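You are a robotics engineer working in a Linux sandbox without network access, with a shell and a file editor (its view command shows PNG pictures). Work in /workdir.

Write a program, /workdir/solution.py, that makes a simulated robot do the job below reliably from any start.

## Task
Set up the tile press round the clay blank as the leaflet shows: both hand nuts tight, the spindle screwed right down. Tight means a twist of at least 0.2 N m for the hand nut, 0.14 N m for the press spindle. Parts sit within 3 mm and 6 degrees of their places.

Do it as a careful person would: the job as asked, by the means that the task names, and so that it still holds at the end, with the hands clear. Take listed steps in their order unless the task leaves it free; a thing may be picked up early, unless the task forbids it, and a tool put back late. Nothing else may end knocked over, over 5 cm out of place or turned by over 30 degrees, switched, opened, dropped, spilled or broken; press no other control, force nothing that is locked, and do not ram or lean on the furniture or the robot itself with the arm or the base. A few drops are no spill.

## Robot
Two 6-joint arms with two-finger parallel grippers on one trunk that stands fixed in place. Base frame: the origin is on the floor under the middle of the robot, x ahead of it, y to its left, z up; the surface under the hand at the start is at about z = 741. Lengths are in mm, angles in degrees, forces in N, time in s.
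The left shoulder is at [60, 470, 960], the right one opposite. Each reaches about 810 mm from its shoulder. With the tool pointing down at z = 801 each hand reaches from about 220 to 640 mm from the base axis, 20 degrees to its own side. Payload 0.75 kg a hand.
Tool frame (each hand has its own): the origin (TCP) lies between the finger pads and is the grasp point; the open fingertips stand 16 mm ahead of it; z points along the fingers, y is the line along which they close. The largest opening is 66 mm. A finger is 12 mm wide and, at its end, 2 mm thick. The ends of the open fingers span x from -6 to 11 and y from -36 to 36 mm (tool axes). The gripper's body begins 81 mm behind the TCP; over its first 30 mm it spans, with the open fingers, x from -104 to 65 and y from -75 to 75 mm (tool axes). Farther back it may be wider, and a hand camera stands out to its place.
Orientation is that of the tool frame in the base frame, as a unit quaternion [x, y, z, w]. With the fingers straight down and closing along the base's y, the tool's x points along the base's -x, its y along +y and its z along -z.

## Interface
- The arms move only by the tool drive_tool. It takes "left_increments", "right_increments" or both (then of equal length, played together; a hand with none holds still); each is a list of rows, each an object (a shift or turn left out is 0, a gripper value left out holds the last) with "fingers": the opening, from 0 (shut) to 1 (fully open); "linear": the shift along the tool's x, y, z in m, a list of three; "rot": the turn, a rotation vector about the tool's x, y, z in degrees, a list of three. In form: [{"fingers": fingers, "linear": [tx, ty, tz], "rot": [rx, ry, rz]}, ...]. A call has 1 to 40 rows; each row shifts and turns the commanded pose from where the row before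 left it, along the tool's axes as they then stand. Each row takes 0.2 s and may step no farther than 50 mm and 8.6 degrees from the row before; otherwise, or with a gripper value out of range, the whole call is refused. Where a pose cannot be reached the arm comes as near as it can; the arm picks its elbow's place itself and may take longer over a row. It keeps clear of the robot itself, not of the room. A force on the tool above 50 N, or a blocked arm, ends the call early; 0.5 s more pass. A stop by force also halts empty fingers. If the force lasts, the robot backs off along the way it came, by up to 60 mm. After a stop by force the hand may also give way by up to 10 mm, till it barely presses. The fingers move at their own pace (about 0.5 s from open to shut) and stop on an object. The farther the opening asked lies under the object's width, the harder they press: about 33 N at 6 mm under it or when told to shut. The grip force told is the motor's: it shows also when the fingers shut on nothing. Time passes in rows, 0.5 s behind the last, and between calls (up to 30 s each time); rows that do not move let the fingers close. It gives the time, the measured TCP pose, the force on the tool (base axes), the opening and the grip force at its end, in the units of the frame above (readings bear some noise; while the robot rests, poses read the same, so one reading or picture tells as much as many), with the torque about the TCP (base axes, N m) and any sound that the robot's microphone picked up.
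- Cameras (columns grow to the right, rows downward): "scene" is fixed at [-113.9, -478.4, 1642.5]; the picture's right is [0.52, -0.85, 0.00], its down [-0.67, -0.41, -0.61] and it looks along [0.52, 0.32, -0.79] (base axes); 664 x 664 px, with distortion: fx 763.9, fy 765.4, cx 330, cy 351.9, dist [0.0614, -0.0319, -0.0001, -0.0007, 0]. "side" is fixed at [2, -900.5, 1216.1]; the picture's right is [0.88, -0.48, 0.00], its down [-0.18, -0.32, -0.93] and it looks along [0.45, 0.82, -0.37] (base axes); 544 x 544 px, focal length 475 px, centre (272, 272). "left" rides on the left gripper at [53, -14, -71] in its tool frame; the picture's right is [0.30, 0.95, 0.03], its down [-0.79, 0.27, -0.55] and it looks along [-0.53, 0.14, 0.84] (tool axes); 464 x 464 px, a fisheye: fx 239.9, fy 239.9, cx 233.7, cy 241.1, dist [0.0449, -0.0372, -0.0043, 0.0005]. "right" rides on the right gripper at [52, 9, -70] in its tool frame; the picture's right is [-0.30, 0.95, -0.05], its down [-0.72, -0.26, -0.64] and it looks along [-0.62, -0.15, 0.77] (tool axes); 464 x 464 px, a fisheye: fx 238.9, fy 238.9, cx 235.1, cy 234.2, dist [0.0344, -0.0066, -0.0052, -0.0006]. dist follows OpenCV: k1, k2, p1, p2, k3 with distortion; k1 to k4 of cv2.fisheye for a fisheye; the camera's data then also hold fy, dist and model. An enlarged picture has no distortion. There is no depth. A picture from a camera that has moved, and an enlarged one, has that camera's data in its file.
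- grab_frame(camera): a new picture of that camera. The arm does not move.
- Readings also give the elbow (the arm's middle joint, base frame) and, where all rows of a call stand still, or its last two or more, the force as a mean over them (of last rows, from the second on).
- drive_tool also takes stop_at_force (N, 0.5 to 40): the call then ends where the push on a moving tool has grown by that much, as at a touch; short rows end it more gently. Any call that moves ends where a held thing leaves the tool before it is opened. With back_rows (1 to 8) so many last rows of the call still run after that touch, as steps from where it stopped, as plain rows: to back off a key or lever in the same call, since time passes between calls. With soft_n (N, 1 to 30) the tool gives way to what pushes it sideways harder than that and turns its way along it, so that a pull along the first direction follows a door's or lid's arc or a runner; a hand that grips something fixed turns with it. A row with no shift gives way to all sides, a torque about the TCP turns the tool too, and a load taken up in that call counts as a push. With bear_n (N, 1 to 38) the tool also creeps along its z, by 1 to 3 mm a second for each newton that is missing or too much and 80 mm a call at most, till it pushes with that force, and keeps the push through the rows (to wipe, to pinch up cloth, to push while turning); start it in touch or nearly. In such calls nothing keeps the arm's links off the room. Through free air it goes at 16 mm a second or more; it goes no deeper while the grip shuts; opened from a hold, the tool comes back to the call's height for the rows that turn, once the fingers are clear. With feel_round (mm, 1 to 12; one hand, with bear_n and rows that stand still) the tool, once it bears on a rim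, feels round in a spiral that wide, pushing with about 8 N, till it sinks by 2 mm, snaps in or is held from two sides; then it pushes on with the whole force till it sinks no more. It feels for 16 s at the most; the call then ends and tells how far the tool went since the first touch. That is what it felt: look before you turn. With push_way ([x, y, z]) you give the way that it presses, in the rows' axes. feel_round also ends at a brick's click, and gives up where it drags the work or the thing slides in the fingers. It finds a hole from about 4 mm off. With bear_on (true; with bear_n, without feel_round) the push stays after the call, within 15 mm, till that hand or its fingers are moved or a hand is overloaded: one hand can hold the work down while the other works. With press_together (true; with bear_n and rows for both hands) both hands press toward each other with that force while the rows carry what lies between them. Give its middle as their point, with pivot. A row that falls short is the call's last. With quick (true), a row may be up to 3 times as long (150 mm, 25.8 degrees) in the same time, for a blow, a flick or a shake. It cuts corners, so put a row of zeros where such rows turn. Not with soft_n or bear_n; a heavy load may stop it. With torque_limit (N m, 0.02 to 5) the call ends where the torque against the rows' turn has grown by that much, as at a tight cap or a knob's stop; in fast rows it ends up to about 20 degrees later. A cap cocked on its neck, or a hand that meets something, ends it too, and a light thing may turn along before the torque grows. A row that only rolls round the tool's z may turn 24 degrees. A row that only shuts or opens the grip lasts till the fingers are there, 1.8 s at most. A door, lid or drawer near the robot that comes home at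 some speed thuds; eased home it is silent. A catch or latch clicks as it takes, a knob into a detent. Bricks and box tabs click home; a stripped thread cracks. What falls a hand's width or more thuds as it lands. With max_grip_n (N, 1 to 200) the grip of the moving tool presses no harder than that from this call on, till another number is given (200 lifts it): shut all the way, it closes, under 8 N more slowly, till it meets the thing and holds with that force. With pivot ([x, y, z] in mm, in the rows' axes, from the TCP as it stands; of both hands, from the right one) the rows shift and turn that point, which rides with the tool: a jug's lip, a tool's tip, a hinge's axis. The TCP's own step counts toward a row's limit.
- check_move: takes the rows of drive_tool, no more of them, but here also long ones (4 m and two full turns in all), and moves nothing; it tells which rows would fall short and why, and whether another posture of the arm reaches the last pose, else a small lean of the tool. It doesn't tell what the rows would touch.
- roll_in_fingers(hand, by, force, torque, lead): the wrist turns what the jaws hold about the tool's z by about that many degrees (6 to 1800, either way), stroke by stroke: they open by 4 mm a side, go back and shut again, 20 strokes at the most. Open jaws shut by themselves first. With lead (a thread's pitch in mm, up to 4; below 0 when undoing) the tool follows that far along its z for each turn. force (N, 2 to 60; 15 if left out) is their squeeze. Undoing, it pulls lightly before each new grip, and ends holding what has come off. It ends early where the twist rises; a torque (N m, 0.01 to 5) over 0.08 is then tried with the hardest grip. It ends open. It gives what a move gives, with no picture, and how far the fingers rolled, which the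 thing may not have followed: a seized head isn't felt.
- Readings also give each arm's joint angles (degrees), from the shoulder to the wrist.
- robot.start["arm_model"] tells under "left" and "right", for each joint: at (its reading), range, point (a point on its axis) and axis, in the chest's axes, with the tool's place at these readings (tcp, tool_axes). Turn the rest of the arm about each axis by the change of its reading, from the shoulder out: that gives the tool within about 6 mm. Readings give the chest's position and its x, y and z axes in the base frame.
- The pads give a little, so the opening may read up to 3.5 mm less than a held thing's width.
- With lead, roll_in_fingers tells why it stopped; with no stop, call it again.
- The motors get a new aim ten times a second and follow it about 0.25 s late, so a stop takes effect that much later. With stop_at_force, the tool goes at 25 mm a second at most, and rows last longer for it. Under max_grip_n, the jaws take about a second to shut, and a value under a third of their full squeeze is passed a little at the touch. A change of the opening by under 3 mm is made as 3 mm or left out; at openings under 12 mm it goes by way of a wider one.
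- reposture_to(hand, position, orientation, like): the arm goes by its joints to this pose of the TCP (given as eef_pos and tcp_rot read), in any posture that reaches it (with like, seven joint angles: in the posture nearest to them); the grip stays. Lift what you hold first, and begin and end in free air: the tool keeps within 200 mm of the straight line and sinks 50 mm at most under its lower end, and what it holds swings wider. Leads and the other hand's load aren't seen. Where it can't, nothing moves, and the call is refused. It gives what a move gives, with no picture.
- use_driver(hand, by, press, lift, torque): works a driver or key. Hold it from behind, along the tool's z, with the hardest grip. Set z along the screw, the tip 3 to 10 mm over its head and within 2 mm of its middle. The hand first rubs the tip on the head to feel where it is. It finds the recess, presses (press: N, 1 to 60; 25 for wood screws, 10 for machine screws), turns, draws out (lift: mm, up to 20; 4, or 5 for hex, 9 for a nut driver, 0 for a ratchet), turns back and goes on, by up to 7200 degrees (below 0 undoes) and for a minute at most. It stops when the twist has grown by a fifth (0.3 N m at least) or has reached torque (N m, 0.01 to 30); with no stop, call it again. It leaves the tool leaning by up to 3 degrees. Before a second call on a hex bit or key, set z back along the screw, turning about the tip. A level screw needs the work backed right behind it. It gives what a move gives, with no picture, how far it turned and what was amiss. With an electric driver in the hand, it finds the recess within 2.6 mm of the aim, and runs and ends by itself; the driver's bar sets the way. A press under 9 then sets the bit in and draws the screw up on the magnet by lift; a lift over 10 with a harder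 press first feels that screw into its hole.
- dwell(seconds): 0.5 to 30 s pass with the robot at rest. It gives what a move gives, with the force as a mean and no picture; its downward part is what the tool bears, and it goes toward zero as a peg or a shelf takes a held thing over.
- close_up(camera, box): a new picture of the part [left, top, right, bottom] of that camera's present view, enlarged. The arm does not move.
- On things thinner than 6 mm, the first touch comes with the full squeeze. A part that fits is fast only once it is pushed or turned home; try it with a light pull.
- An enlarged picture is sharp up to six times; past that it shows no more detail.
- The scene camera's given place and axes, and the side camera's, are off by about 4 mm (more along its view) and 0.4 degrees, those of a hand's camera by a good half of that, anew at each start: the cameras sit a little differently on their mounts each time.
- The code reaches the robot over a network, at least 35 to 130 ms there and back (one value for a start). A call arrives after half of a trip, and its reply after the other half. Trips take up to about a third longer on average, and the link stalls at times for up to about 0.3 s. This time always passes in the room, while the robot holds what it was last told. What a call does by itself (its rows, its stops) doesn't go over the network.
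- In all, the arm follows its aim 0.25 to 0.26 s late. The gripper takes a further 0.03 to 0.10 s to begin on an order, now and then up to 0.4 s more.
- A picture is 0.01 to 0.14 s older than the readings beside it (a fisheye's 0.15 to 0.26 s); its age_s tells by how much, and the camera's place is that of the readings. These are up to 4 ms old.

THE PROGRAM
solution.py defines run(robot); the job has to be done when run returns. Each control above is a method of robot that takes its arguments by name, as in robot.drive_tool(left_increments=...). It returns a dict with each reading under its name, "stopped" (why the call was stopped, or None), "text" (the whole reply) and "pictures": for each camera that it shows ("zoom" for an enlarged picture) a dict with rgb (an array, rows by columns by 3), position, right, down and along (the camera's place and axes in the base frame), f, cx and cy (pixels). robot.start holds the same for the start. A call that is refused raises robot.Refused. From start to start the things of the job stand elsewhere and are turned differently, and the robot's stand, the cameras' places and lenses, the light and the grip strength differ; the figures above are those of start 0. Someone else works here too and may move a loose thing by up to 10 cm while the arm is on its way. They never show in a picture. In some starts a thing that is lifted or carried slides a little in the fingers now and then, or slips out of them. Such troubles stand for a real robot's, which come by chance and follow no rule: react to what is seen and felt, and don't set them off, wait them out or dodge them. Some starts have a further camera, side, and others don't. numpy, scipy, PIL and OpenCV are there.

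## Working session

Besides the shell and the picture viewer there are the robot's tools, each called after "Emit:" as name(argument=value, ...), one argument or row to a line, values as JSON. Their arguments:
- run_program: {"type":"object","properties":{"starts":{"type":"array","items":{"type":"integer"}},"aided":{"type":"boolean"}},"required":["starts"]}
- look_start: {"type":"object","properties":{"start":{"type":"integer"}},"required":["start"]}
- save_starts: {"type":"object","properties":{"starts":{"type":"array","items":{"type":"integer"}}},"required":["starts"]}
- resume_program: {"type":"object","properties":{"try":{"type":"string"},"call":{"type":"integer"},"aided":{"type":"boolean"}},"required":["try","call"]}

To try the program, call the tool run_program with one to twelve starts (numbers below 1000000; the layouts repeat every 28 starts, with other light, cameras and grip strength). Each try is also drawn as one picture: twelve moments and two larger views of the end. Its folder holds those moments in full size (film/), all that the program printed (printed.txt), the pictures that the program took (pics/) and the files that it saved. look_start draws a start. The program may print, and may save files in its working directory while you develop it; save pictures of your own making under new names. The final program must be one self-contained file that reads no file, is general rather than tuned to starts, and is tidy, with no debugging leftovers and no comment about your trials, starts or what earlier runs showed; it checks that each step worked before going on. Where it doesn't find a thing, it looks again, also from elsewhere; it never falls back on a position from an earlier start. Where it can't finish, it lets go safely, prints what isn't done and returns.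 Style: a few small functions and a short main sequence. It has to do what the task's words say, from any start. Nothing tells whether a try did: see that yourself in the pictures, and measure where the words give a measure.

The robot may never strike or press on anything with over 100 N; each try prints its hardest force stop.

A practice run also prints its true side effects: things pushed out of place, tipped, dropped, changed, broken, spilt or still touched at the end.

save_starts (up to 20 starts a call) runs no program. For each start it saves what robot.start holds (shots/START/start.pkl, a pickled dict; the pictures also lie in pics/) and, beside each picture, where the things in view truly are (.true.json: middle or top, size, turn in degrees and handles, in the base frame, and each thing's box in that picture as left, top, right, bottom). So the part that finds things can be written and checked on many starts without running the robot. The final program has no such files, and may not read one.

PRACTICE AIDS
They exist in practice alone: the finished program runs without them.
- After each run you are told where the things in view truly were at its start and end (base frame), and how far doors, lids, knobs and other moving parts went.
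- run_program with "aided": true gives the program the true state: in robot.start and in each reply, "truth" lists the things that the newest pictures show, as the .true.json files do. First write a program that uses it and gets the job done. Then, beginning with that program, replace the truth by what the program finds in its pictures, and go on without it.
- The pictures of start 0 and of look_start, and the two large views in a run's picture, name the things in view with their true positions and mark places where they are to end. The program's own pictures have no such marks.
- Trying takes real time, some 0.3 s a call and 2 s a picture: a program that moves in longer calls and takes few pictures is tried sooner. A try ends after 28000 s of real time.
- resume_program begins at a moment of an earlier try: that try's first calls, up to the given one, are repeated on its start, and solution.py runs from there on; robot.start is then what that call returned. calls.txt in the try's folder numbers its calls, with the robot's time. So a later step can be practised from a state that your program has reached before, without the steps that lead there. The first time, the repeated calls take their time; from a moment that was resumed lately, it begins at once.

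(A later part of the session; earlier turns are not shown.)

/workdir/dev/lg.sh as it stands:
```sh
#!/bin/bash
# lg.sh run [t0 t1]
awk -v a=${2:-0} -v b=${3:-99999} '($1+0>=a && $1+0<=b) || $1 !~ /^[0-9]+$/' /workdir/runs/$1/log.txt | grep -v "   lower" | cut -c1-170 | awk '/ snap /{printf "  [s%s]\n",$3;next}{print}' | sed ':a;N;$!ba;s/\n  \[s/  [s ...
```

Emit:
run_program(
  starts=[195,202,205,206,207,208,209,210,211],
)

```text
start 195: the program ran to its end; ended at 1049 s after 682 calls; force stops 0; side effects: none; picture: runs/053_start195/film.png
truly, at the start (base frame, mm): press base middle [485.0, 206.0, 809.0], turned 67.0 degrees; guide pin middle [324.0, 217.0, 776.0], turned -112.0 degrees; guide pin middle [339.0, 182.0, 776.0], turned -175.0 degrees; flower die middle [581.0, 447.0, 755.0], turned -57.0 degrees; tile mould middle [618.0, 213.0, 758.0], turned -119.0 degrees; clay blank middle [439.0, 379.0, 754.0], turned 167.0 degrees; square punch middle [612.0, 77.0, 762.0], turned -36.0 degrees; press crossbar middle [407.0, -12.0, 758.0], turned -89.0 degrees; hand nut middle [310.0, -55.0, 756.0], turned -7.0 degrees; hand nut middle [444.0, -142.0, 756.0], turned -85.0 degrees; press spindle middle [542.0, -175.0, 764.0], turned -29.0 degrees; pin holder middle [332.0, 200.0, 758.0], turned -67.0 degrees; spindle holder middle [554.0, -98.0, 782.0], turned -145.0 degrees
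truly, at the end (base frame, mm): press base middle [484.0, 206.0, 809.0], turned 67.0 degrees; guide pin middle [499.0, 240.0, 779.0], turned -126.0 degrees; guide pin middle [470.0, 172.0, 779.0], turned -12.0 degrees; flower die middle [485.0, 206.0, 776.0], turned -113.0 degrees; tile mould middle [485.0, 206.0, 788.0], turned -112.0 degrees; clay blank middle [484.0, 206.0, 788.0], turned 157.0 degrees; square punch middle [485.0, 206.0, 807.0], turned -22.0 degrees; press crossbar middle [484.0, 207.0, 851.0], turned -114.0 degrees; hand nut middle [513.0, 273.0, 865.0], turned 91.0 degrees; hand nut middle [455.0, 140.0, 865.0], turned 85.0 degrees; press spindle middle [484.0, 207.0, 859.0], turned 137.0 degrees; folded orange t-shirt middle [443.0, 731.0, 778.0]; folded orange t-shirt middle [443.0, 723.0, 758.0]; pin holder middle [330.0, 202.0, 758.0], turned -67.0 degrees
Trying again, as the left arm was stopped: stopped in row 8 (left hand): the held thing left the tool; the commanded pose is now the measured one.
The press is set up.

start 202: the program ran to its end; ended at 1239 s after 728 calls; force stops 0; side effects: none; picture: runs/053_start202/film.png
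truly, at the start (base frame, mm): press base middle [480.0, 51.0, 795.0], turned 174.0 degrees; guide pin middle [365.0, 255.0, 763.0], turned -101.0 degrees; guide pin middle [346.0, 223.0, 763.0], turned -111.0 degrees; flower die middle [540.0, 273.0, 743.0], turned 146.0 degrees; tile mould middle [437.0, 382.0, 746.0], turned -21.0 degrees; clay blank middle [301.0, 467.0, 742.0], turned -167.0 degrees; square punch middle [647.0, -111.0, 750.0], turned 41.0 degrees; press crossbar middle [293.0, 50.0, 746.0], turned -81.0 degrees; hand nut middle [320.0, -90.0, 745.0], turned 102.0 degrees; hand nut middle [228.0, -179.0, 745.0], turned -40.0 degrees; press spindle middle [415.0, -164.0, 752.0], turned 54.0 degrees; spindle holder middle [484.0, -169.0, 756.0], turned -141.0 degrees; pin holder middle [355.0, 239.0, 746.0], turned -120.0 degrees
truly, at the end (base frame, mm): press base middle [426.0, 124.0, 795.0], turned -132.0 degrees; guide pin middle [450.0, 150.0, 766.0], turned 98.0 degrees; guide pin middle [403.0, 97.0, 766.0], turned -63.0 degrees; flower die middle [427.0, 123.0, 764.0], turned 48.0 degrees; tile mould middle [427.0, 124.0, 775.0], turned -132.0 degrees; clay blank middle [427.0, 124.0, 775.0], turned 50.0 degrees; square punch middle [426.0, 124.0, 793.0], turned -42.0 degrees; press crossbar middle [426.0, 125.0, 836.0], turned -132.0 degrees; hand nut middle [380.0, 72.0, 849.0], turned 115.0 degrees; hand nut middle [473.0, 175.0, 849.0], turned -19.0 degrees; press spindle middle [426.0, 125.0, 843.0], turned 44.0 degrees; folded orange t-shirt middle [435.0, 674.0, 767.0]; folded orange t-shirt middle [427.0, 671.0, 747.0]; pin holder middle [353.0, 238.0, 746.0], turned -120.0 degrees
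Trying again, as the clay is not where it was.
Trying again, as the right arm was stopped: stopped in row 7 (right hand): the held thing left the tool; the commanded pose is now the measured one.
The press is set up.

start 205: the program ran to its end; ended at 1186 s after 691 calls; force stops 0; side effects: none; picture: runs/053_start205/film.png
truly, at the start (base frame, mm): press base middle [518.0, 22.0, 799.0], turned -91.0 degrees; guide pin middle [327.0, 292.0, 765.0], turned -62.0 degrees; guide pin middle [346.0, 257.0, 765.0], turned -62.0 degrees; flower die middle [570.0, 299.0, 744.0], turned 83.0 degrees; tile mould middle [427.0, 273.0, 747.0], turned 124.0 degrees; clay blank middle [346.0, 421.0, 743.0], turned 148.0 degrees; square punch middle [613.0, -166.0, 751.0], turned 158.0 degrees; press crossbar middle [334.0, 61.0, 747.0], turned 110.0 degrees; hand nut middle [357.0, -79.0, 745.0], turned -10.0 degrees; hand nut middle [283.0, -160.0, 745.0], turned 157.0 degrees; press spindle middle [392.0, -159.0, 753.0], turned 128.0 degrees; pin holder middle [336.0, 275.0, 747.0], turned -62.0 degrees; spindle holder middle [521.0, -135.0, 772.0], turned -96.0 degrees
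truly, at the end (base frame, mm): press base middle [459.0, 122.0, 799.0], turned -129.0 degrees; guide pin middle [435.0, 92.0, 768.0], turned -73.0 degrees; guide pin middle [482.0, 152.0, 768.0], turned 85.0 degrees; flower die middle [458.0, 122.0, 766.0], turned 51.0 degrees; tile mould middle [458.0, 122.0, 778.0], turned 51.0 degrees; clay blank middle [458.0, 122.0, 777.0], turned -129.0 degrees; square punch middle [460.0, 122.0, 797.0], turned 141.0 degrees; press crossbar middle [458.0, 121.0, 843.0], turned 51.0 degrees; hand nut middle [505.0, 180.0, 857.0], turned -146.0 degrees; hand nut middle [413.0, 64.0, 857.0], turned -100.0 degrees; press spindle middle [458.0, 121.0, 851.0], turned 23.0 degrees; folded orange t-shirt middle [405.0, 673.0, 767.0]; folded orange t-shirt middle [405.0, 664.0, 747.0]; pin holder middle [335.0, 276.0, 747.0], turned -62.0 degrees
The press is set up.

start 206: the program ran to its end; ended at 1399 s after 815 calls; force stops 0; side effects: none; picture: runs/053_start206/film.png
truly, at the start (base frame, mm): press base middle [566.0, 58.0, 808.0], turned 96.0 degrees; guide pin middle [393.0, 227.0, 774.0], turned -88.0 degrees; guide pin middle [395.0, 187.0, 774.0], turned -88.0 degrees; flower die middle [495.0, 282.0, 753.0], turned 9.0 degrees; tile mould middle [431.0, 378.0, 756.0], turned -102.0 degrees; clay blank middle [355.0, -137.0, 752.0], turned -18.0 degrees; square punch middle [595.0, -102.0, 760.0], turned -135.0 degrees; press crossbar middle [345.0, 17.0, 756.0], turned -95.0 degrees; hand nut middle [403.0, -211.0, 754.0], turned -128.0 degrees; hand nut middle [354.0, 274.0, 754.0], turned 29.0 degrees; press spindle middle [500.0, -79.0, 762.0], turned 31.0 degrees; pin holder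 middle [394.0, 207.0, 756.0], turned -88.0 degrees; spindle holder middle [565.0, -235.0, 781.0], turned -83.0 degrees
truly, at the end (base frame, mm): press base middle [505.0, 206.0, 808.0], turned 63.0 degrees; guide pin middle [488.0, 172.0, 777.0], turned 152.0 degrees; guide pin middle [522.0, 239.0, 777.0], turned 29.0 degrees; flower die middle [505.0, 206.0, 775.0], turned -116.0 degrees; tile mould middle [506.0, 206.0, 787.0], turned 63.0 degrees; clay blank middle [504.0, 207.0, 786.0], turned 153.0 degrees; square punch middle [506.0, 206.0, 806.0], turned -116.0 degrees; press crossbar middle [505.0, 205.0, 851.0], turned 63.0 degrees; hand nut middle [538.0, 272.0, 866.0], turned -88.0 degrees; hand nut middle [472.0, 139.0, 866.0], turned 91.0 degrees; press spindle middle [505.0, 205.0, 859.0], turned 121.0 degrees; folded orange t-shirt middle [535.0, 569.0, 776.0]; folded orange t-shirt middle [527.0, 567.0, 756.0]; pin holder middle [392.0, 209.0, 756.0], turned -89.0 degrees
The press is set up.

start 207: the program ran to its end; ended at 1083 s after 682 calls; force stops 0; side effects: none; picture: runs/053_start207/film.png
truly, at the start (base frame, mm): press base middle [471.0, 96.0, 811.0], turned -161.0 degrees; guide pin middle [307.0, 190.0, 777.0], turned 64.0 degrees; guide pin middle [294.0, 153.0, 777.0], turned -14.0 degrees; flower die middle [460.0, 254.0, 756.0], turned -4.0 degrees; tile mould middle [368.0, 397.0, 759.0], turned -16.0 degrees; clay blank middle [326.0, -211.0, 755.0], turned 94.0 degrees; square punch middle [507.0, -10.0, 763.0], turned 46.0 degrees; press crossbar middle [304.0, 17.0, 759.0], turned 72.0 degrees; hand nut middle [282.0, 249.0, 758.0], turned -145.0 degrees; hand nut middle [397.0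, -227.0, 758.0], turned 42.0 degrees; press spindle middle [414.0, -116.0, 765.0], turned -134.0 degrees; pin holder middle [300.0, 172.0, 759.0], turned -109.0 degrees; folded orange t-shirt middle [419.0, 607.0, 779.0]; folded orange t-shirt middle [420.0, 599.0, 759.0]; spindle holder middle [540.0, -221.0, 769.0], turned -88.0 degrees
truly, at the end (base frame, mm): press base middle [492.0, 201.0, 811.0], turned -128.0 degrees; guide pin middle [514.0, 231.0, 780.0], turned -139.0 degrees; guide pin middle [469.0, 172.0, 780.0], turned -27.0 degrees; flower die middle [491.0, 201.0, 778.0], turned 52.0 degrees; tile mould middle [492.0, 201.0, 790.0], turned -128.0 degrees; clay blank middle [492.0, 201.0, 789.0], turned -37.0 degrees; square punch middle [492.0, 201.0, 808.0], turned 142.0 degrees; press crossbar middle [491.0, 201.0, 854.0], turned 52.0 degrees; hand nut middle [447.0, 143.0, 868.0], turned 145.0 degrees; hand nut middle [537.0, 259.0, 868.0], turned 10.0 degrees; press spindle middle [491.0, 201.0, 862.0], turned -96.0 degrees; folded orange t-shirt middle [419.0, 607.0, 779.0]; folded orange t-shirt middle [420.0, 599.0, 759.0]; pin holder middle [299.0, 172.0, 759.0], turned -108.0 degrees
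Trying again, as the nut is not where it was.
The press is set up.

start 208: the program ran to its end; ended at 1152 s after 696 calls; force stops 0; side effects: none; picture: runs/053_start208/film.png
truly, at the start (base frame, mm): press base middle [509.0, -152.0, 803.0], turned -98.0 degrees; guide pin middle [427.0, 129.0, 771.0], turned 76.0 degrees; guide pin middle [446.0, 97.0, 771.0], turned 146.0 degrees; flower die middle [569.0, 38.0, 751.0], turned 97.0 degrees; tile mould middle [542.0, 252.0, 754.0], turned -26.0 degrees; clay blank middle [328.0, -385.0, 750.0], turned -25.0 degrees; square punch middle [421.0, -347.0, 758.0], turned -171.0 degrees; press crossbar middle [361.0, -145.0, 754.0], turned -97.0 degrees; hand nut middle [368.0, -284.0, 752.0], turned -108.0 degrees; hand nut middle [394.0, 261.0, 752.0], turned -168.0 degrees; press spindle middle [707.0, -323.0, 760.0], turned -74.0 degrees; pin holder middle [436.0, 113.0, 754.0], turned -60.0 degrees; spindle holder middle [579.0, -348.0, 763.0], turned -147.0 degrees
truly, at the end (base frame, mm): press base middle [454.0, -272.0, 803.0], turned -111.0 degrees; guide pin middle [442.0, -305.0, 774.0], turned -33.0 degrees; guide pin middle [467.0, -239.0, 774.0], turned -175.0 degrees; flower die middle [455.0, -272.0, 771.0], turned -111.0 degrees; tile mould middle [455.0, -272.0, 783.0], turned 69.0 degrees; clay blank middle [456.0, -273.0, 783.0], turned -112.0 degrees; square punch middle [455.0, -273.0, 801.0], turned 159.0 degrees; press crossbar middle [455.0, -272.0, 844.0], turned 69.0 degrees; hand nut middle [429.0, -337.0, 858.0], turned -108.0 degrees; hand nut middle [479.0, -207.0, 858.0], turned 72.0 degrees; press spindle middle [455.0, -272.0, 852.0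], turned -102.0 degrees; folded orange t-shirt middle [519.0, 493.0, 774.0]; folded orange t-shirt middle [514.0, 486.0, 754.0]
Trying again, as the spindle did not stay where it was laid.
The press is set up.

start 209: the program ran to its end; ended at 1570 s after 941 calls; force stops 0; side effects: none; picture: runs/053_start209/film.png
truly, at the start (base frame, mm): press base middle [565.0, -1.0, 791.0], turned 37.0 degrees; guide pin middle [379.0, 175.0, 757.0], turned 62.0 degrees; guide pin middle [375.0, 137.0, 757.0], turned 70.0 degrees; flower die middle [527.0, 120.0, 736.0], turned 76.0 degrees; tile mould middle [574.0, 243.0, 740.0], turned -127.0 degrees; clay blank middle [525.0, -271.0, 736.0], turned -32.0 degrees; square punch middle [376.0, -273.0, 744.0], turned -43.0 degrees; press crossbar middle [385.0, -17.0, 739.0], turned -82.0 degrees; hand nut middle [419.0, 257.0, 738.0], turned -71.0 degrees; hand nut middle [443.0, -227.0, 738.0], turned -45.0 degrees; press spindle middle [705.0, -181.0, 746.0], turned 92.0 degrees; pin holder middle [377.0, 156.0, 740.0], turned -96.0 degrees; folded orange t-shirt middle [422.0, 478.0, 760.0]; folded orange t-shirt middle [419.0, 470.0, 740.0]
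truly, at the end (base frame, mm): press base middle [502.0, 256.0, 791.0], turned 95.0 degrees; guide pin middle [499.0, 293.0, 760.0], turned -139.0 degrees; guide pin middle [505.0, 220.0, 760.0], turned 82.0 degrees; flower die middle [502.0, 257.0, 758.0], turned -85.0 degrees; tile mould middle [502.0, 257.0, 770.0], turned -85.0 degrees; clay blank middle [502.0, 257.0, 769.0], turned 5.0 degrees; square punch middle [501.0, 257.0, 788.0], turned -175.0 degrees; press crossbar middle [502.0, 255.0, 833.0], turned -85.0 degrees; hand nut middle [508.0, 184.0, 847.0], turned -4.0 degrees; hand nut middle [496.0, 328.0, 847.0], turned 43.0 degrees; press spindle middle [502.0, 255.0, 841.0], turned -88.0 degrees; folded orange t-shirt middle [422.0, 478.0, 760.0]; folded orange t-shirt middle [419.0, 470.0, 740.0]
Trying again, as the punch is not where it was.
The press is set up.

start 210: the program ran to its end; ended at 1005 s after 582 calls; force stops 0; side effects: none; picture: runs/053_start210/film.png
truly, at the start (base frame, mm): press base middle [404.0, -15.0, 799.0], turned -99.0 degrees; guide pin middle [291.0, 74.0, 765.0], turned 19.0 degrees; guide pin middle [271.0, 39.0, 765.0], turned 174.0 degrees; flower die middle [491.0, 148.0, 744.0], turned 132.0 degrees; tile mould middle [552.0, 53.0, 747.0], turned 27.0 degrees; clay blank middle [324.0, 270.0, 743.0], turned -73.0 degrees; square punch middle [417.0, -202.0, 751.0], turned 165.0 degrees; press crossbar middle [259.0, -121.0, 747.0], turned -98.0 degrees; hand nut middle [350.0, -268.0, 745.0], turned 84.0 degrees; hand nut middle [216.0, -330.0, 745.0], turned -144.0 degrees; press spindle middle [525.0, -266.0, 753.0], turned 104.0 degrees; spindle holder middle [444.0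, -320.0, 757.0], turned -121.0 degrees; pin holder middle [281.0, 57.0, 747.0], turned -120.0 degrees
truly, at the end (base frame, mm): press base middle [375.0, 47.0, 799.0], turned -89.0 degrees; guide pin middle [374.0, 84.0, 768.0], turned -72.0 degrees; guide pin middle [375.0, 9.0, 768.0], turned -95.0 degrees; flower die middle [374.0, 47.0, 766.0], turned -89.0 degrees; tile mould middle [375.0, 47.0, 778.0], turned 91.0 degrees; clay blank middle [374.0, 46.0, 777.0], turned 1.0 degrees; square punch middle [375.0, 47.0, 797.0], turned 91.0 degrees; press crossbar middle [375.0, 48.0, 843.0], turned 91.0 degrees; hand nut middle [376.0, -28.0, 857.0], turned -81.0 degrees; hand nut middle [373.0, 121.0, 857.0], turned 56.0 degrees; press spindle middle [375.0, 48.0, 851.0], turned -82.0 degrees; folded orange t-shirt middle [483.0, 498.0, 767.0]; folded orange t-shirt middle [481.0, 490.0, 747.0]; spindle holder middle [444.0, -320.0, 757.0], turned -121.0 degrees
The press is set up.

start 211: the program ran to its end; ended at 1068 s after 670 calls; force stops 0; side effects: none; picture: runs/053_start211/film.png
truly, at the start (base frame, mm): press base middle [575.0, -120.0, 804.0], turned 108.0 degrees; guide pin middle [404.0, -12.0, 771.0], turned 143.0 degrees; guide pin middle [376.0, -39.0, 771.0], turned 166.0 degrees; flower die middle [413.0, -156.0, 750.0], turned 121.0 degrees; tile mould middle [528.0, 103.0, 753.0], turned 104.0 degrees; clay blank middle [415.0, 152.0, 749.0], turned 37.0 degrees; square punch middle [302.0, -317.0, 757.0], turned 62.0 degrees; press crossbar middle [304.0, 7.0, 753.0], turned 86.0 degrees; hand nut middle [388.0, -281.0, 751.0], turned -173.0 degrees; hand nut middle [320.0, -184.0, 751.0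], turned -124.0 degrees; press spindle middle [654.0, -379.0, 759.0], turned -168.0 degrees; pin holder middle [390.0, -26.0, 753.0], turned -135.0 degrees; spindle holder middle [601.0, -339.0, 778.0], turned -120.0 degrees
truly, at the end (base frame, mm): press base middle [506.0, -301.0, 804.0], turned 77.0 degrees; guide pin middle [498.0, -337.0, 774.0], turned -3.0 degrees; guide pin middle [515.0, -265.0, 774.0], turned 169.0 degrees; flower die middle [506.0, -302.0, 771.0], turned -104.0 degrees; tile mould middle [507.0, -302.0, 783.0], turned 77.0 degrees; clay blank middle [506.0, -302.0, 783.0], turned -103.0 degrees; square punch middle [507.0, -301.0, 802.0], turned -13.0 degrees; press crossbar middle [507.0, -301.0, 847.0], turned 77.0 degrees; hand nut middle [490.0, -372.0, 861.0], turned 62.0 degrees; hand nut middle [523.0, -230.0, 861.0], turned 62.0 degrees; press spindle middle [507.0, -301.0, 854.0], turned 138.0 degrees; folded orange t-shirt middle [491.0, 414.0, 773.0]; folded orange t-shirt middle [483.0, 411.0, 753.0]
The press is set up.
```

```bash
cd /workdir; for r in runs/053*; do echo -n "$r: "; grep -h " stroke " $r/log.txt | awk '$5>0{printf "%s(%s) ",$5,$4}'; echo; done; grep -n "TROUBLE" runs/053_start208/log.txt; dev/lg.sh 053_start208 840 1010 | cut -c1-150 | head -50
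```

```text
runs/053_start195: 0.44(0.0) 0.4(0.0) 0.45(0.98) 
runs/053_start202: 0.46(1.34) 0.42(1.4) 0.53(3.06) 
runs/053_start205: 0.41(0.0) 0.4(0.0) 0.41(2.5) 
runs/053_start206: 0.43(1.91) 0.42(1.99) 0.75(2.42) 
runs/053_start207: 0.36(1.8) 0.4(1.86) 0.54(2.34) 
runs/053_start208: 0.41(0.0) 0.42(0.0) 0.56(1.85) 
runs/053_start209: 0.46(0.0) 0.42(0.0) 0.53(0.79) 
runs/053_start210: 0.42(1.96) 0.4(1.91) 0.6(2.5) 
runs/053_start211: 0.42(0.73) 0.42(0.0) 0.51(0.0) 
483:988 TROUBLE the spindle did not stay where it was laid
844 locate base 0.72 [-0.42 -0.11 -0.41 0.03 0.45 0.15] [s118]
846 locate base 0.73 [ 0.04 0.01 -0.09 -0.04 -0.03 0.07] [s119]
846 knob [-0.19 0.03 -0.14 0.01 -0.01 -0.75] hand [-0.22 -0.79 28.06 -0.08 -0.41 1.25] [s120]
855 stroke 301.07 7.16 0.0 [-0.03 -0.16 0.02] [ 0.9 -1.3 0.2] 25.2
860 locate base 0.69 [ 0.39 -0.11 0.21 -0.04 -0.39 0.11] [s121]
860 knob [-0.06 0.15 0.04 0.02 0.02 -0.32] hand [-1.06 0.42 -1.51 0.27 0.45 0.03] [s122]
865 stroke 270.35 6.11 0.0 [ 0.09 -0.15 0.01] [-3.5 -1.4 0.1] 25.2
871 locate base 0.69 [-0.03 -0.65 0.08 -0.16 0.06 -0.11] [s123]
871 knob [-0.02 0.12 0.08 0.01 0.02 -0.97] hand [-1.12 0.26 -1.82 0.16 0.4 0.36] [s124]
876 stroke 269.46 5.17 0.0 [ 0.14 -0.12 0.05] [-2. -1.2 -0.8] 25.2
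881 locate base 0.7 [ 0.1 -0.06 -0.09 0. -0.03 -0.2 ] [s125]
881 knob [-0.01 0.13 0.1 0. 0.02 -1.38] hand [-1.56 -0.43 -1.47 0.08 0.72 1.22] [s126]
886 stroke 269.9 4.24 0.0 [ 0.14 -0.14 0.02] [-1. -1. 2.8] 25.2
891 locate base 0.67 [-0.32 0.05 -0.07 0.04 0.02 -0.08] [s127]
891 knob [-0.07 0.11 0.14 0.01 0.01 -0.59] hand [-1.43 0.41 -1.15 0.08 0.81 0.39] [s128]
897 stroke 270.36 3.3 0.0 [0.18 0.06 0.01] [-0.9 -0.9 0.3] 25.2
902 locate base 0.72 [-0.16 -0.39 0.04 -0.04 -0.09 -0.26] [s129]
902 knob [-0.1 0.18 0.04 0.01 0.01 -0.62] hand [-0.37 0.5 -0.38 -0. 0.71 0.01] [s130]
907 stroke 268.88 2.36 0.0 [ 0.17 0.1 -0.01] [0.7 0.3 0.4] 25.2
912 locate base 0.69 [-0.12 0.35 0.08 0.06 0. -0.16] [s131]
912 knob [-0.12 0.18 0.2 0. 0.01 -1.31] hand [-0.64 0.35 0.11 0.07 0.89 1.13] [s132]
918 stroke 270.91 1.43 0.0 [ 0.18 -0.12 0.02] [ 0.2 -0.5 -1. ] 25.2
923 locate base 0.69 [-0.74 -0.04 -0.03 -0.07 0.14 0.06] [s133]
923 knob [-0.03 0.12 0.21 0.01 0.01 -1.07] hand [-0.09 -0.18 0.61 -0.05 0.72 0.46] [s134]
928 stroke 269.28 0.49 0.0 [0.07 0.01 0.01] [ 2.3 1.2 -1.6] 25.2
933 locate base 0.68 [ 0.72 -0.05 -0.11 0.06 -0.18 -0.08] [s135]
933 knob [ 0.03 0.04 0.14 0.01 0.02 -1.12] hand [-0.38 -0.34 1.13 -0.04 0.98 0.39] [s136]
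938 stop 103.35 [ 0.01 -0.05 -0.27] row 12 (right hand): the torque grew by the amount asked
941 twists [0. 0.15 0.29 0.42] 24.8 
941 stroke 213.13 0.0 0.42 [-0.09 0.02 0.42] [ 1.2 -0.3 4.4] 24.8
944 MARK step 9 spindle
944 plan spindle 2.51 now 0.48 direct 4.55 arm 1 via [473.91 -20.91 747.47] lean 28.61 28.57 w 44.61
966 locate spindle 0.67 [-4.37 1.01 -2.92 -0.15 -0.05 -0.59] [s137]
969 locate spindle 0.57 [ 0.57 -0.19 0.14 -0.05 -0.02 0.1 ] [s138]
972 locate spindle 0.48 [ 0.23 0.32 0.57 -0.07 -0.03 0.69] [s139]
972 pick spindle off [-0.1 0.83 1.11 0.11 -0.55 0.89]
974 gripped 43.2 44.61 33.2
981 hold spindle 0.43 [-0.35 0.07 0.03 0.04 -0.02 0.23] 0.63 [-0.68 -0.11 0.85 3.21 -2.39 1.19] [s140]
988 locate spindle 0.36 [ 0.08 13.73 -2.82 0.01 -0.05 -1.5 ] [s141]
988 TROUBLE the spindle did not stay where it was laid
1001 search spindle 170 [ 73.18 0.71 179.93 0.17 0. 0.2 55.02 0.39] [s142]
1001 plan spindle 1.2 now 0.73 direct 1.2 arm 1 goal [ 451.38 -271.53 823.12] lean 49.23 24.66 w 44.61
```

View /workdir/runs/053_start208/film.png

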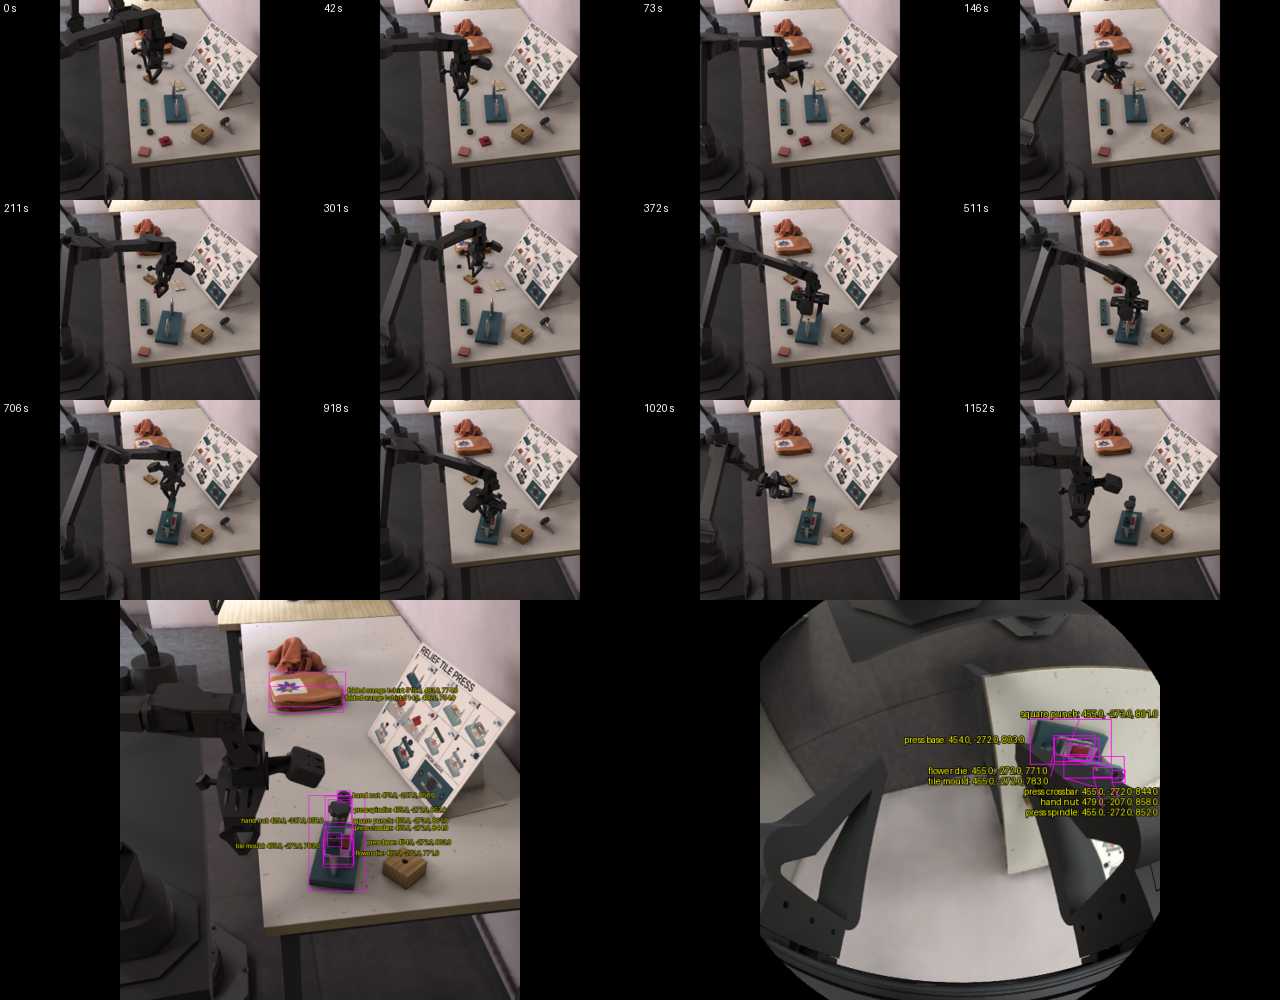

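```bash
cd /workdir; dev/final.sh; cmp solution.py old/final_053.py && echo same; grep -n "DEBUG\|log(\|snap(\|open(" solution.py | grep -v "np.log(" | head; sed -n 1,40p solution.py
```

```text
1931 lines; longest 132
leftovers []
unused set()
undefined set()
long calibrate_arms 26
unused in visible {'eye', 'blockers'}
same
"""Sets up the tile press round the clay blank.

Both hands first look over the table, which calibrates the arms and finds the parts by their shapes and colours.
The base is pulled to where an upright hand reaches its threads. Then the parts go in, in the leaflet's order, and the
nuts and the spindle are turned till their twist is felt. A step that fails its check is tried again after a new look.
The main sequence is run, at the end of this file.
"""

from contextlib import suppress
from itertools import product, repeat

import cv2
import numpy as np
from scipy.optimize import linprog
from scipy.spatial import ConvexHull
from scipy.spatial.distance import cdist
from scipy.spatial.transform import Rotation

inv, norm = np.linalg.inv, np.linalg.norm
X, Y, Z = np.eye(3)


# ---------------------------------------------------------------- poses (4 x 4; mm and degrees)

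def pose(place=(0, 0, 0), axes=np.eye(3)):
    result = np.eye(4)
    result[:3, :3], result[:3, 3] = axes, place
    return result


def turn(vector):
    return cv2.Rodrigues(np.radians(np.asarray(vector, float)))[0]


def turn_vector(axes):
    return Rotation.from_matrix(axes[:3, :3]).as_rotvec(degrees=True)


def shift(x=0.0, y=0.0, z=0.0):
    return pose((x, y, z))
```

Emit:
run_program(
  starts=[212,213,214,215,216,217,218,219,220],
)

```text
start 212: the program ran to its end; ended at 1150 s after 726 calls; force stops 0; side effects: none; picture: runs/054_start212/film.png
truly, at the start (base frame, mm): press base middle [571.0, -123.0, 799.0], turned 16.0 degrees; guide pin middle [397.0, 25.0, 765.0], turned -57.0 degrees; guide pin middle [380.0, -10.0, 765.0], turned 168.0 degrees; flower die middle [619.0, 83.0, 744.0], turned -142.0 degrees; tile mould middle [381.0, 194.0, 747.0], turned -102.0 degrees; clay blank middle [479.0, 177.0, 743.0], turned -119.0 degrees; square punch middle [356.0, -371.0, 751.0], turned 128.0 degrees; press crossbar middle [414.0, -145.0, 747.0], turned -82.0 degrees; hand nut middle [335.0, -311.0, 746.0], turned -116.0 degrees; hand nut middle [394.0, -318.0, 746.0], turned 23.0 degrees; press spindle middle [488.0, -359.0, 753.0], turned -103.0 degrees; pin holder middle [388.0, 8.0, 747.0], turned -115.0 degrees; spindle holder middle [589.0, -380.0, 757.0], turned -39.0 degrees
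truly, at the end (base frame, mm): press base middle [449.0, -186.0, 799.0], turned -44.0 degrees; guide pin middle [476.0, -212.0, 768.0], turned -166.0 degrees; guide pin middle [423.0, -160.0, 768.0], turned -121.0 degrees; flower die middle [450.0, -187.0, 766.0], turned -44.0 degrees; tile mould middle [450.0, -186.0, 778.0], turned -44.0 degrees; clay blank middle [450.0, -186.0, 777.0], turned -134.0 degrees; square punch middle [451.0, -186.0, 796.0], turned 46.0 degrees; press crossbar middle [449.0, -185.0, 842.0], turned -44.0 degrees; hand nut middle [502.0, -238.0, 856.0], turned -143.0 degrees; hand nut middle [397.0, -135.0, 856.0], turned 169.0 degrees; press spindle middle [449.0, -185.0, 850.0], turned 178.0 degrees; folded orange t-shirt middle [557.0, 443.0, 767.0]; folded orange t-shirt middle [548.0, 441.0, 747.0]
The press is set up.

start 213: the program ran to its end; ended at 1111 s after 705 calls; force stops 0; side effects: none; picture: runs/054_start213/film.png
truly, at the start (base frame, mm): press base middle [528.0, 11.0, 808.0], turned -89.0 degrees; guide pin middle [357.0, 281.0, 773.0], turned 95.0 degrees; guide pin middle [336.0, 248.0, 773.0], turned 105.0 degrees; flower die middle [477.0, 179.0, 752.0], turned -76.0 degrees; tile mould middle [616.0, 308.0, 755.0], turned 30.0 degrees; clay blank middle [404.0, -151.0, 751.0], turned 91.0 degrees; square punch middle [286.0, -223.0, 759.0], turned 94.0 degrees; press crossbar middle [357.0, 18.0, 755.0], turned -80.0 degrees; hand nut middle [313.0, -164.0, 753.0], turned -66.0 degrees; hand nut middle [426.0, 404.0, 753.0], turned -116.0 degrees; press spindle middle [459.0, -262.0, 761.0], turned -6.0 degrees; pin holder middle [346.0, 265.0, 755.0], turned -122.0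 degrees; spindle holder middle [520.0, -198.0, 765.0], turned 46.0 degrees
truly, at the end (base frame, mm): press base middle [467.0, 269.0, 808.0], turned -87.0 degrees; guide pin middle [465.0, 306.0, 776.0], turned -18.0 degrees; guide pin middle [469.0, 231.0, 776.0], turned 172.0 degrees; flower die middle [467.0, 268.0, 774.0], turned -87.0 degrees; tile mould middle [467.0, 268.0, 786.0], turned -88.0 degrees; clay blank middle [466.0, 269.0, 786.0], turned -177.0 degrees; square punch middle [467.0, 268.0, 805.0], turned -178.0 degrees; press crossbar middle [467.0, 269.0, 852.0], turned -87.0 degrees; hand nut middle [463.0, 343.0, 866.0], turned 69.0 degrees; hand nut middle [471.0, 194.0, 866.0], turned 114.0 degrees; press spindle middle [467.0, 269.0, 860.0], turned 26.0 degrees; folded orange t-shirt middle [414.0, 606.0, 775.0]; folded orange t-shirt middle [410.0, 599.0, 755.0]; pin holder middle [344.0, 266.0, 755.0], turned -122.0 degrees
The press is set up.

start 214: the program ran to its end; ended at 1176 s after 755 calls; force stops 0; side effects: none; picture: runs/054_start214/film.png
truly, at the start (base frame, mm): press base middle [565.0, -4.0, 796.0], turned 130.0 degrees; guide pin middle [463.0, 126.0, 763.0], turned 115.0 degrees; guide pin middle [438.0, 98.0, 763.0], turned 44.0 degrees; flower die middle [356.0, 274.0, 743.0], turned 84.0 degrees; tile mould middle [511.0, 253.0, 746.0], turned -65.0 degrees; clay blank middle [465.0, 341.0, 742.0], turned 80.0 degrees; square punch middle [337.0, 3.0, 750.0], turned 25.0 degrees; press crossbar middle [411.0, -36.0, 746.0], turned 88.0 degrees; hand nut middle [370.0, -171.0, 744.0], turned -81.0 degrees; hand nut middle [323.0, -184.0, 744.0], turned -34.0 degrees;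 press spindle middle [497.0, -278.0, 752.0], turned -45.0 degrees; pin holder middle [451.0, 112.0, 746.0], turned -133.0 degrees; spindle holder middle [549.0, -230.0, 770.0], turned 130.0 degrees
truly, at the end (base frame, mm): press base middle [557.0, 368.0, 796.0], turned 90.0 degrees; guide pin middle [557.0, 404.0, 766.0], turned -169.0 degrees; guide pin middle [557.0, 332.0, 766.0], turned -34.0 degrees; flower die middle [558.0, 367.0, 764.0], turned -90.0 degrees; tile mould middle [557.0, 368.0, 775.0], turned -90.0 degrees; clay blank middle [557.0, 366.0, 775.0], turned 90.0 degrees; square punch middle [557.0, 368.0, 793.0], turned 0.0 degrees; press crossbar middle [557.0, 369.0, 837.0], turned -89.0 degrees; hand nut middle [557.0, 439.0, 851.0], turned -171.0 degrees; hand nut middle [558.0, 298.0, 851.0], turned -77.0 degrees; press spindle middle [557.0, 369.0, 845.0], turned 109.0 degrees; folded orange t-shirt middle [398.0, 581.0, 767.0]; folded orange t-shirt middle [393.0, 574.0, 747.0]
The press is set up.

start 215: the program ran to its end; ended at 1056 s after 650 calls; force stops 0; side effects: none; picture: runs/054_start215/film.png
truly, at the start (base frame, mm): press base middle [430.0, -3.0, 793.0], turned -87.0 degrees; guide pin middle [381.0, 230.0, 759.0], turned 30.0 degrees; guide pin middle [390.0, 192.0, 759.0], turned -161.0 degrees; flower die middle [570.0, 61.0, 738.0], turned 3.0 degrees; tile mould middle [533.0, 188.0, 742.0], turned -48.0 degrees; clay blank middle [262.0, 156.0, 737.0], turned -65.0 degrees; square punch middle [540.0, -63.0, 746.0], turned -134.0 degrees; press crossbar middle [347.0, -69.0, 741.0], turned 96.0 degrees; hand nut middle [319.0, -207.0, 740.0], turned 14.0 degrees; hand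 nut middle [263.0, -190.0, 740.0], turned 16.0 degrees; press spindle middle [527.0, -287.0, 747.0], turned 139.0 degrees; pin holder middle [385.0, 211.0, 742.0], turned -77.0 degrees
truly, at the end (base frame, mm): press base middle [344.0, -18.0, 793.0], turned -126.0 degrees; guide pin middle [322.0, -48.0, 762.0], turned -138.0 degrees; guide pin middle [366.0, 11.0, 762.0], turned 155.0 degrees; flower die middle [343.0, -18.0, 760.0], turned 53.0 degrees; tile mould middle [343.0, -19.0, 772.0], turned -127.0 degrees; clay blank middle [344.0, -19.0, 771.0], turned -36.0 degrees; square punch middle [343.0, -19.0, 790.0], turned 144.0 degrees; press crossbar middle [345.0, -18.0, 836.0], turned -126.0 degrees; hand nut middle [387.0, 41.0, 850.0], turned 133.0 degrees; hand nut middle [300.0, -77.0, 850.0], turned 43.0 degrees; press spindle middle [345.0, -18.0, 844.0], turned 116.0 degrees; folded orange t-shirt middle [367.0, 565.0, 761.0]; folded orange t-shirt middle [364.0, 557.0, 742.0]; pin holder middle [385.0, 212.0, 742.0], turned -77.0 degrees
The press is set up.

start 216: the program ran to its end; ended at 1004 s after 655 calls; force stops 0; side effects: none; picture: runs/054_start216/film.png
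truly, at the start (base frame, mm): press base middle [454.0, 22.0, 806.0], turned 118.0 degrees; guide pin middle [372.0, 314.0, 773.0], turned -133.0 degrees; guide pin middle [378.0, 277.0, 773.0], turned -178.0 degrees; flower die middle [329.0, 400.0, 753.0], turned 26.0 degrees; tile mould middle [563.0, 355.0, 756.0], turned 67.0 degrees; clay blank middle [259.0, 323.0, 752.0], turned -87.0 degrees; square punch middle [590.0, 39.0, 760.0], turned -52.0 degrees; press crossbar middle [321.0, 17.0, 756.0], turned -87.0 degrees; hand nut middle [320.0, -113.0, 755.0], turned 80.0 degrees; hand nut middle [298.0, -179.0, 755.0], turned 9.0 degrees; press spindle middle [410.0, -146.0, 762.0], turned -52.0 degrees; pin holder middle [375.0, 296.0, 756.0], turned -81.0 degrees; spindle holder middle [538.0, -191.0, 766.0], turned -108.0 degrees
truly, at the end (base frame, mm): press base middle [390.0, 138.0, 806.0], turned 119.0 degrees; guide pin middle [373.0, 169.0, 776.0], turned 96.0 degrees; guide pin middle [407.0, 106.0, 776.0], turned -96.0 degrees; flower die middle [390.0, 137.0, 774.0], turned -62.0 degrees; tile mould middle [390.0, 137.0, 786.0], turned 118.0 degrees; clay blank middle [391.0, 136.0, 785.0], turned -152.0 degrees; square punch middle [391.0, 137.0, 804.0], turned 28.0 degrees; press crossbar middle [389.0, 138.0, 848.0], turned 118.0 degrees; hand nut middle [356.0, 200.0, 861.0], turned -31.0 degrees; hand nut middle [424.0, 75.0, 861.0], turned 18.0 degrees; press spindle middle [389.0, 138.0, 855.0], turned 173.0 degrees; folded orange t-shirt middle [447.0, 632.0, 777.0]; folded orange t-shirt middle [446.0, 623.0, 757.0]; pin holder middle [372.0, 297.0, 756.0], turned -81.0 degrees
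The press is set up.

start 217: the program ran to its end; ended at 1017 s after 640 calls; force stops 0; side effects: none; picture: runs/054_start217/film.png
truly, at the start (base frame, mm): press base middle [479.0, -19.0, 792.0], turned -76.0 degrees; guide pin middle [415.0, 211.0, 759.0], turned 47.0 degrees; guide pin middle [416.0, 173.0, 759.0], turned 45.0 degrees; flower die middle [578.0, 136.0, 739.0], turned 139.0 degrees; tile mould middle [564.0, 377.0, 743.0], turned -6.0 degrees; clay blank middle [568.0, -141.0, 739.0], turned 23.0 degrees; square punch middle [395.0, -127.0, 746.0], turned 152.0 degrees; press crossbar middle [320.0, -84.0, 742.0], turned 92.0 degrees; hand nut middle [319.0, 290.0, 741.0], turned -135.0 degrees; hand nut middle [387.0, -270.0, 741.0], turned -107.0 degrees; press spindle middle [625.0, -20.0, 748.0], turned 93.0 degrees; pin holder middle [416.0, 192.0, 743.0], turned -89.0 degrees; spindle holder middle [546.0, -265.0, 752.0], turned -46.0 degrees; folded orange t-shirt middle [409.0, 578.0, 763.0]; folded orange t-shirt middle [408.0, 569.0, 743.0]
truly, at the end (base frame, mm): press base middle [326.0, 111.0, 792.0], turned -42.0 degrees; guide pin middle [300.0, 134.0, 762.0], turned 4.0 degrees; guide pin middle [352.0, 87.0, 762.0], turned 124.0 degrees; flower die middle [325.0, 111.0, 760.0], turned 138.0 degrees; tile mould middle [326.0, 111.0, 772.0], turned -42.0 degrees; clay blank middle [324.0, 111.0, 771.0], turned 48.0 degrees; square punch middle [327.0, 110.0, 789.0], turned -132.0 degrees; press crossbar middle [326.0, 112.0, 833.0], turned -42.0 degrees; hand nut middle [274.0, 157.0, 846.0], turned 23.0 degrees; hand nut middle [378.0, 64.0, 846.0], turned 66.0 degrees; press spindle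 middle [326.0, 112.0, 840.0], turned 92.0 degrees; folded orange t-shirt middle [409.0, 578.0, 763.0]; folded orange t-shirt middle [408.0, 569.0, 743.0]
The press is set up.

start 218: the program ran to its end; ended at 922 s after 590 calls; force stops 0; side effects: none; picture: runs/054_start218/film.png
truly, at the start (base frame, mm): press base middle [455.0, 226.0, 793.0], turned -173.0 degrees; guide pin middle [293.0, 312.0, 761.0], turned 85.0 degrees; guide pin middle [302.0, 276.0, 761.0], turned 60.0 degrees; flower die middle [455.0, 369.0, 741.0], turned -138.0 degrees; tile mould middle [648.0, 172.0, 744.0], turned 94.0 degrees; clay blank middle [314.0, 502.0, 740.0], turned 67.0 degrees; square punch middle [433.0, -83.0, 748.0], turned 10.0 degrees; press crossbar middle [282.0, -14.0, 743.0], turned 91.0 degrees; hand nut middle [301.0, 196.0, 742.0], turned 74.0 degrees; hand nut middle [341.0, 81.0, 742.0], turned -37.0 degrees; press spindle middle [484.0, 67.0, 749.0], turned 4.0 degrees; spindle holder middle [554.0, -57.0, 753.0], turned -88.0 degrees; pin holder middle [298.0, 294.0, 744.0], turned -76.0 degrees
truly, at the end (base frame, mm): press base middle [454.0, 228.0, 793.0], turned -173.0 degrees; guide pin middle [489.0, 233.0, 764.0], turned -102.0 degrees; guide pin middle [419.0, 224.0, 764.0], turned -7.0 degrees; flower die middle [454.0, 229.0, 761.0], turned -173.0 degrees; tile mould middle [455.0, 229.0, 773.0], turned 7.0 degrees; clay blank middle [455.0, 229.0, 772.0], turned 97.0 degrees; square punch middle [455.0, 229.0, 791.0], turned -173.0 degrees; press crossbar middle [453.0, 229.0, 834.0], turned 7.0 degrees; hand nut middle [524.0, 237.0, 848.0], turned -9.0 degrees; hand nut middle [384.0, 220.0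, 848.0], turned 126.0 degrees; press spindle middle [453.0, 229.0, 842.0], turned 58.0 degrees; pin holder middle [295.0, 295.0, 744.0], turned -77.0 degrees; folded orange t-shirt middle [458.0, 707.0, 764.0]; folded orange t-shirt middle [458.0, 699.0, 744.0]
The press is set up.

start 219: the program ran to its end; ended at 2295 s after 1084 calls; force stops 2, the hardest at 50 N; side effects: press spindle holder was pushed out of place; picture: runs/054_start219/film.png
truly, at the start (base frame, mm): press base middle [429.0, 12.0, 790.0], turned -174.0 degrees; guide pin middle [347.0, 275.0, 757.0], turned -55.0 degrees; guide pin middle [329.0, 242.0, 757.0], turned 39.0 degrees; flower die middle [499.0, 134.0, 737.0], turned 170.0 degrees; tile mould middle [543.0, 247.0, 740.0], turned 55.0 degrees; clay blank middle [284.0, -209.0, 736.0], turned 50.0 degrees; square punch middle [391.0, -83.0, 744.0], turned -52.0 degrees; press crossbar middle [270.0, 50.0, 740.0], turned -103.0 degrees; hand nut middle [273.0, 310.0, 739.0], turned 105.0 degrees; hand nut middle [332.0, -258.0, 739.0], turned -44.0 degrees; press spindle middle [397.0, -299.0, 746.0], turned -147.0 degrees; pin holder middle [338.0, 258.0, 740.0], turned -119.0 degrees; spindle holder middle [448.0, -243.0, 750.0], turned -115.0 degrees; leaflet middle [740.0, -65.0, 870.0], turned -94.0 degrees
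truly, at the end (base frame, mm): press base middle [396.0, 89.0, 790.0], turned -135.0 degrees; guide pin middle [421.0, 114.0, 760.0], turned 169.0 degrees; guide pin middle [371.0, 64.0, 760.0], turned 81.0 degrees; flower die middle [397.0, 89.0, 758.0], turned 45.0 degrees; tile mould middle [397.0, 88.0, 770.0], turned 45.0 degrees; clay blank middle [397.0, 89.0, 769.0], turned -45.0 degrees; square punch middle [397.0, 89.0, 787.0], turned -45.0 degrees; press crossbar middle [396.0, 89.0, 831.0], turned 45.0 degrees; hand nut middle [347.0, 39.0, 844.0], turned -41.0 degrees; hand nut middle [445.0, 139.0, 844.0], turned 180.0 degrees; press spindle middle [357.0, -87.0, 806.0], turned -18.0 degrees; folded orange t-shirt middle [473.0, 592.0, 761.0]; folded orange t-shirt middle [464.0, 589.0, 741.0]; pin holder middle [337.0, 259.0, 740.0], turned -120.0 degrees
Trying again, as the right arm was stopped: stopped in row 22 (right hand): the held thing left the tool; the commanded pose is now the measured one.
Trying again, as the right arm was stopped: stopped in row 5 (right hand): the held thing left the tool; the commanded pose is now the measured one.
Trying again, as the right arm was stopped: stopped in row 7 (right hand): the held thing left the tool; the commanded pose is now the measured one.
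Trying again, as the spindle is not where it was.
Trying again, as the spindle is not where it was.
Trying again, as the spindle is not where it was.
Trying again, as the spindle is not where it was.
Trying again, as the spindle is not where it was.
Trying again, as the spindle is not where it was.
Trying again, as the spindle is not where it was.
Trying again, as the spindle is not where it was.
Given up, as there is no end of trouble with the spindle. Not done: spindle.

start 220: the program ran to its end; ended at 1087 s after 650 calls; force stops 0; side effects: none; picture: runs/054_start220/film.png
truly, at the start (base frame, mm): press base middle [457.0, -77.0, 800.0], turned -85.0 degrees; guide pin middle [424.0, 122.0, 766.0], turned -99.0 degrees; guide pin middle [418.0, 83.0, 766.0], turned -99.0 degrees; flower die middle [600.0, -130.0, 745.0], turned -151.0 degrees; tile mould middle [621.0, 159.0, 748.0], turned -1.0 degrees; clay blank middle [347.0, -384.0, 744.0], turned 135.0 degrees; square punch middle [426.0, -260.0, 752.0], turned -169.0 degrees; press crossbar middle [321.0, -98.0, 748.0], turned -111.0 degrees; hand nut middle [258.0, -371.0, 747.0], turned 175.0 degrees; hand nut middle [426.0, 224.0, 747.0], turned 103.0 degrees; press spindle middle [613.0, -361.0, 754.0], turned 86.0 degrees; pin holder middle [421.0, 103.0, 748.0], turned -99.0 degrees; spindle holder middle [515.0, -338.0, 758.0], turned -70.0 degrees
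truly, at the end (base frame, mm): press base middle [320.0, -46.0, 800.0], turned -95.0 degrees; guide pin middle [323.0, -8.0, 769.0], turned -95.0 degrees; guide pin middle [318.0, -82.0, 769.0], turned -61.0 degrees; flower die middle [321.0, -45.0, 767.0], turned -95.0 degrees; tile mould middle [321.0, -45.0, 779.0], turned -94.0 degrees; clay blank middle [322.0, -47.0, 778.0], turned 175.0 degrees; square punch middle [320.0, -45.0, 797.0], turned -94.0 degrees; press crossbar middle [321.0, -45.0, 843.0], turned -94.0 degrees; hand nut middle [326.0, 27.0, 857.0], turned 49.0 degrees; hand nut middle [315.0, -118.0, 857.0], turned 96.0 degrees; press spindle middle [321.0, -45.0, 850.0], turned -136.0 degrees; folded orange t-shirt middle [451.0, 419.0, 768.0]; folded orange t-shirt middle [445.0, 413.0, 748.0]; spindle holder middle [515.0, -338.0, 758.0], turned -70.0 degrees
The press is set up.
```

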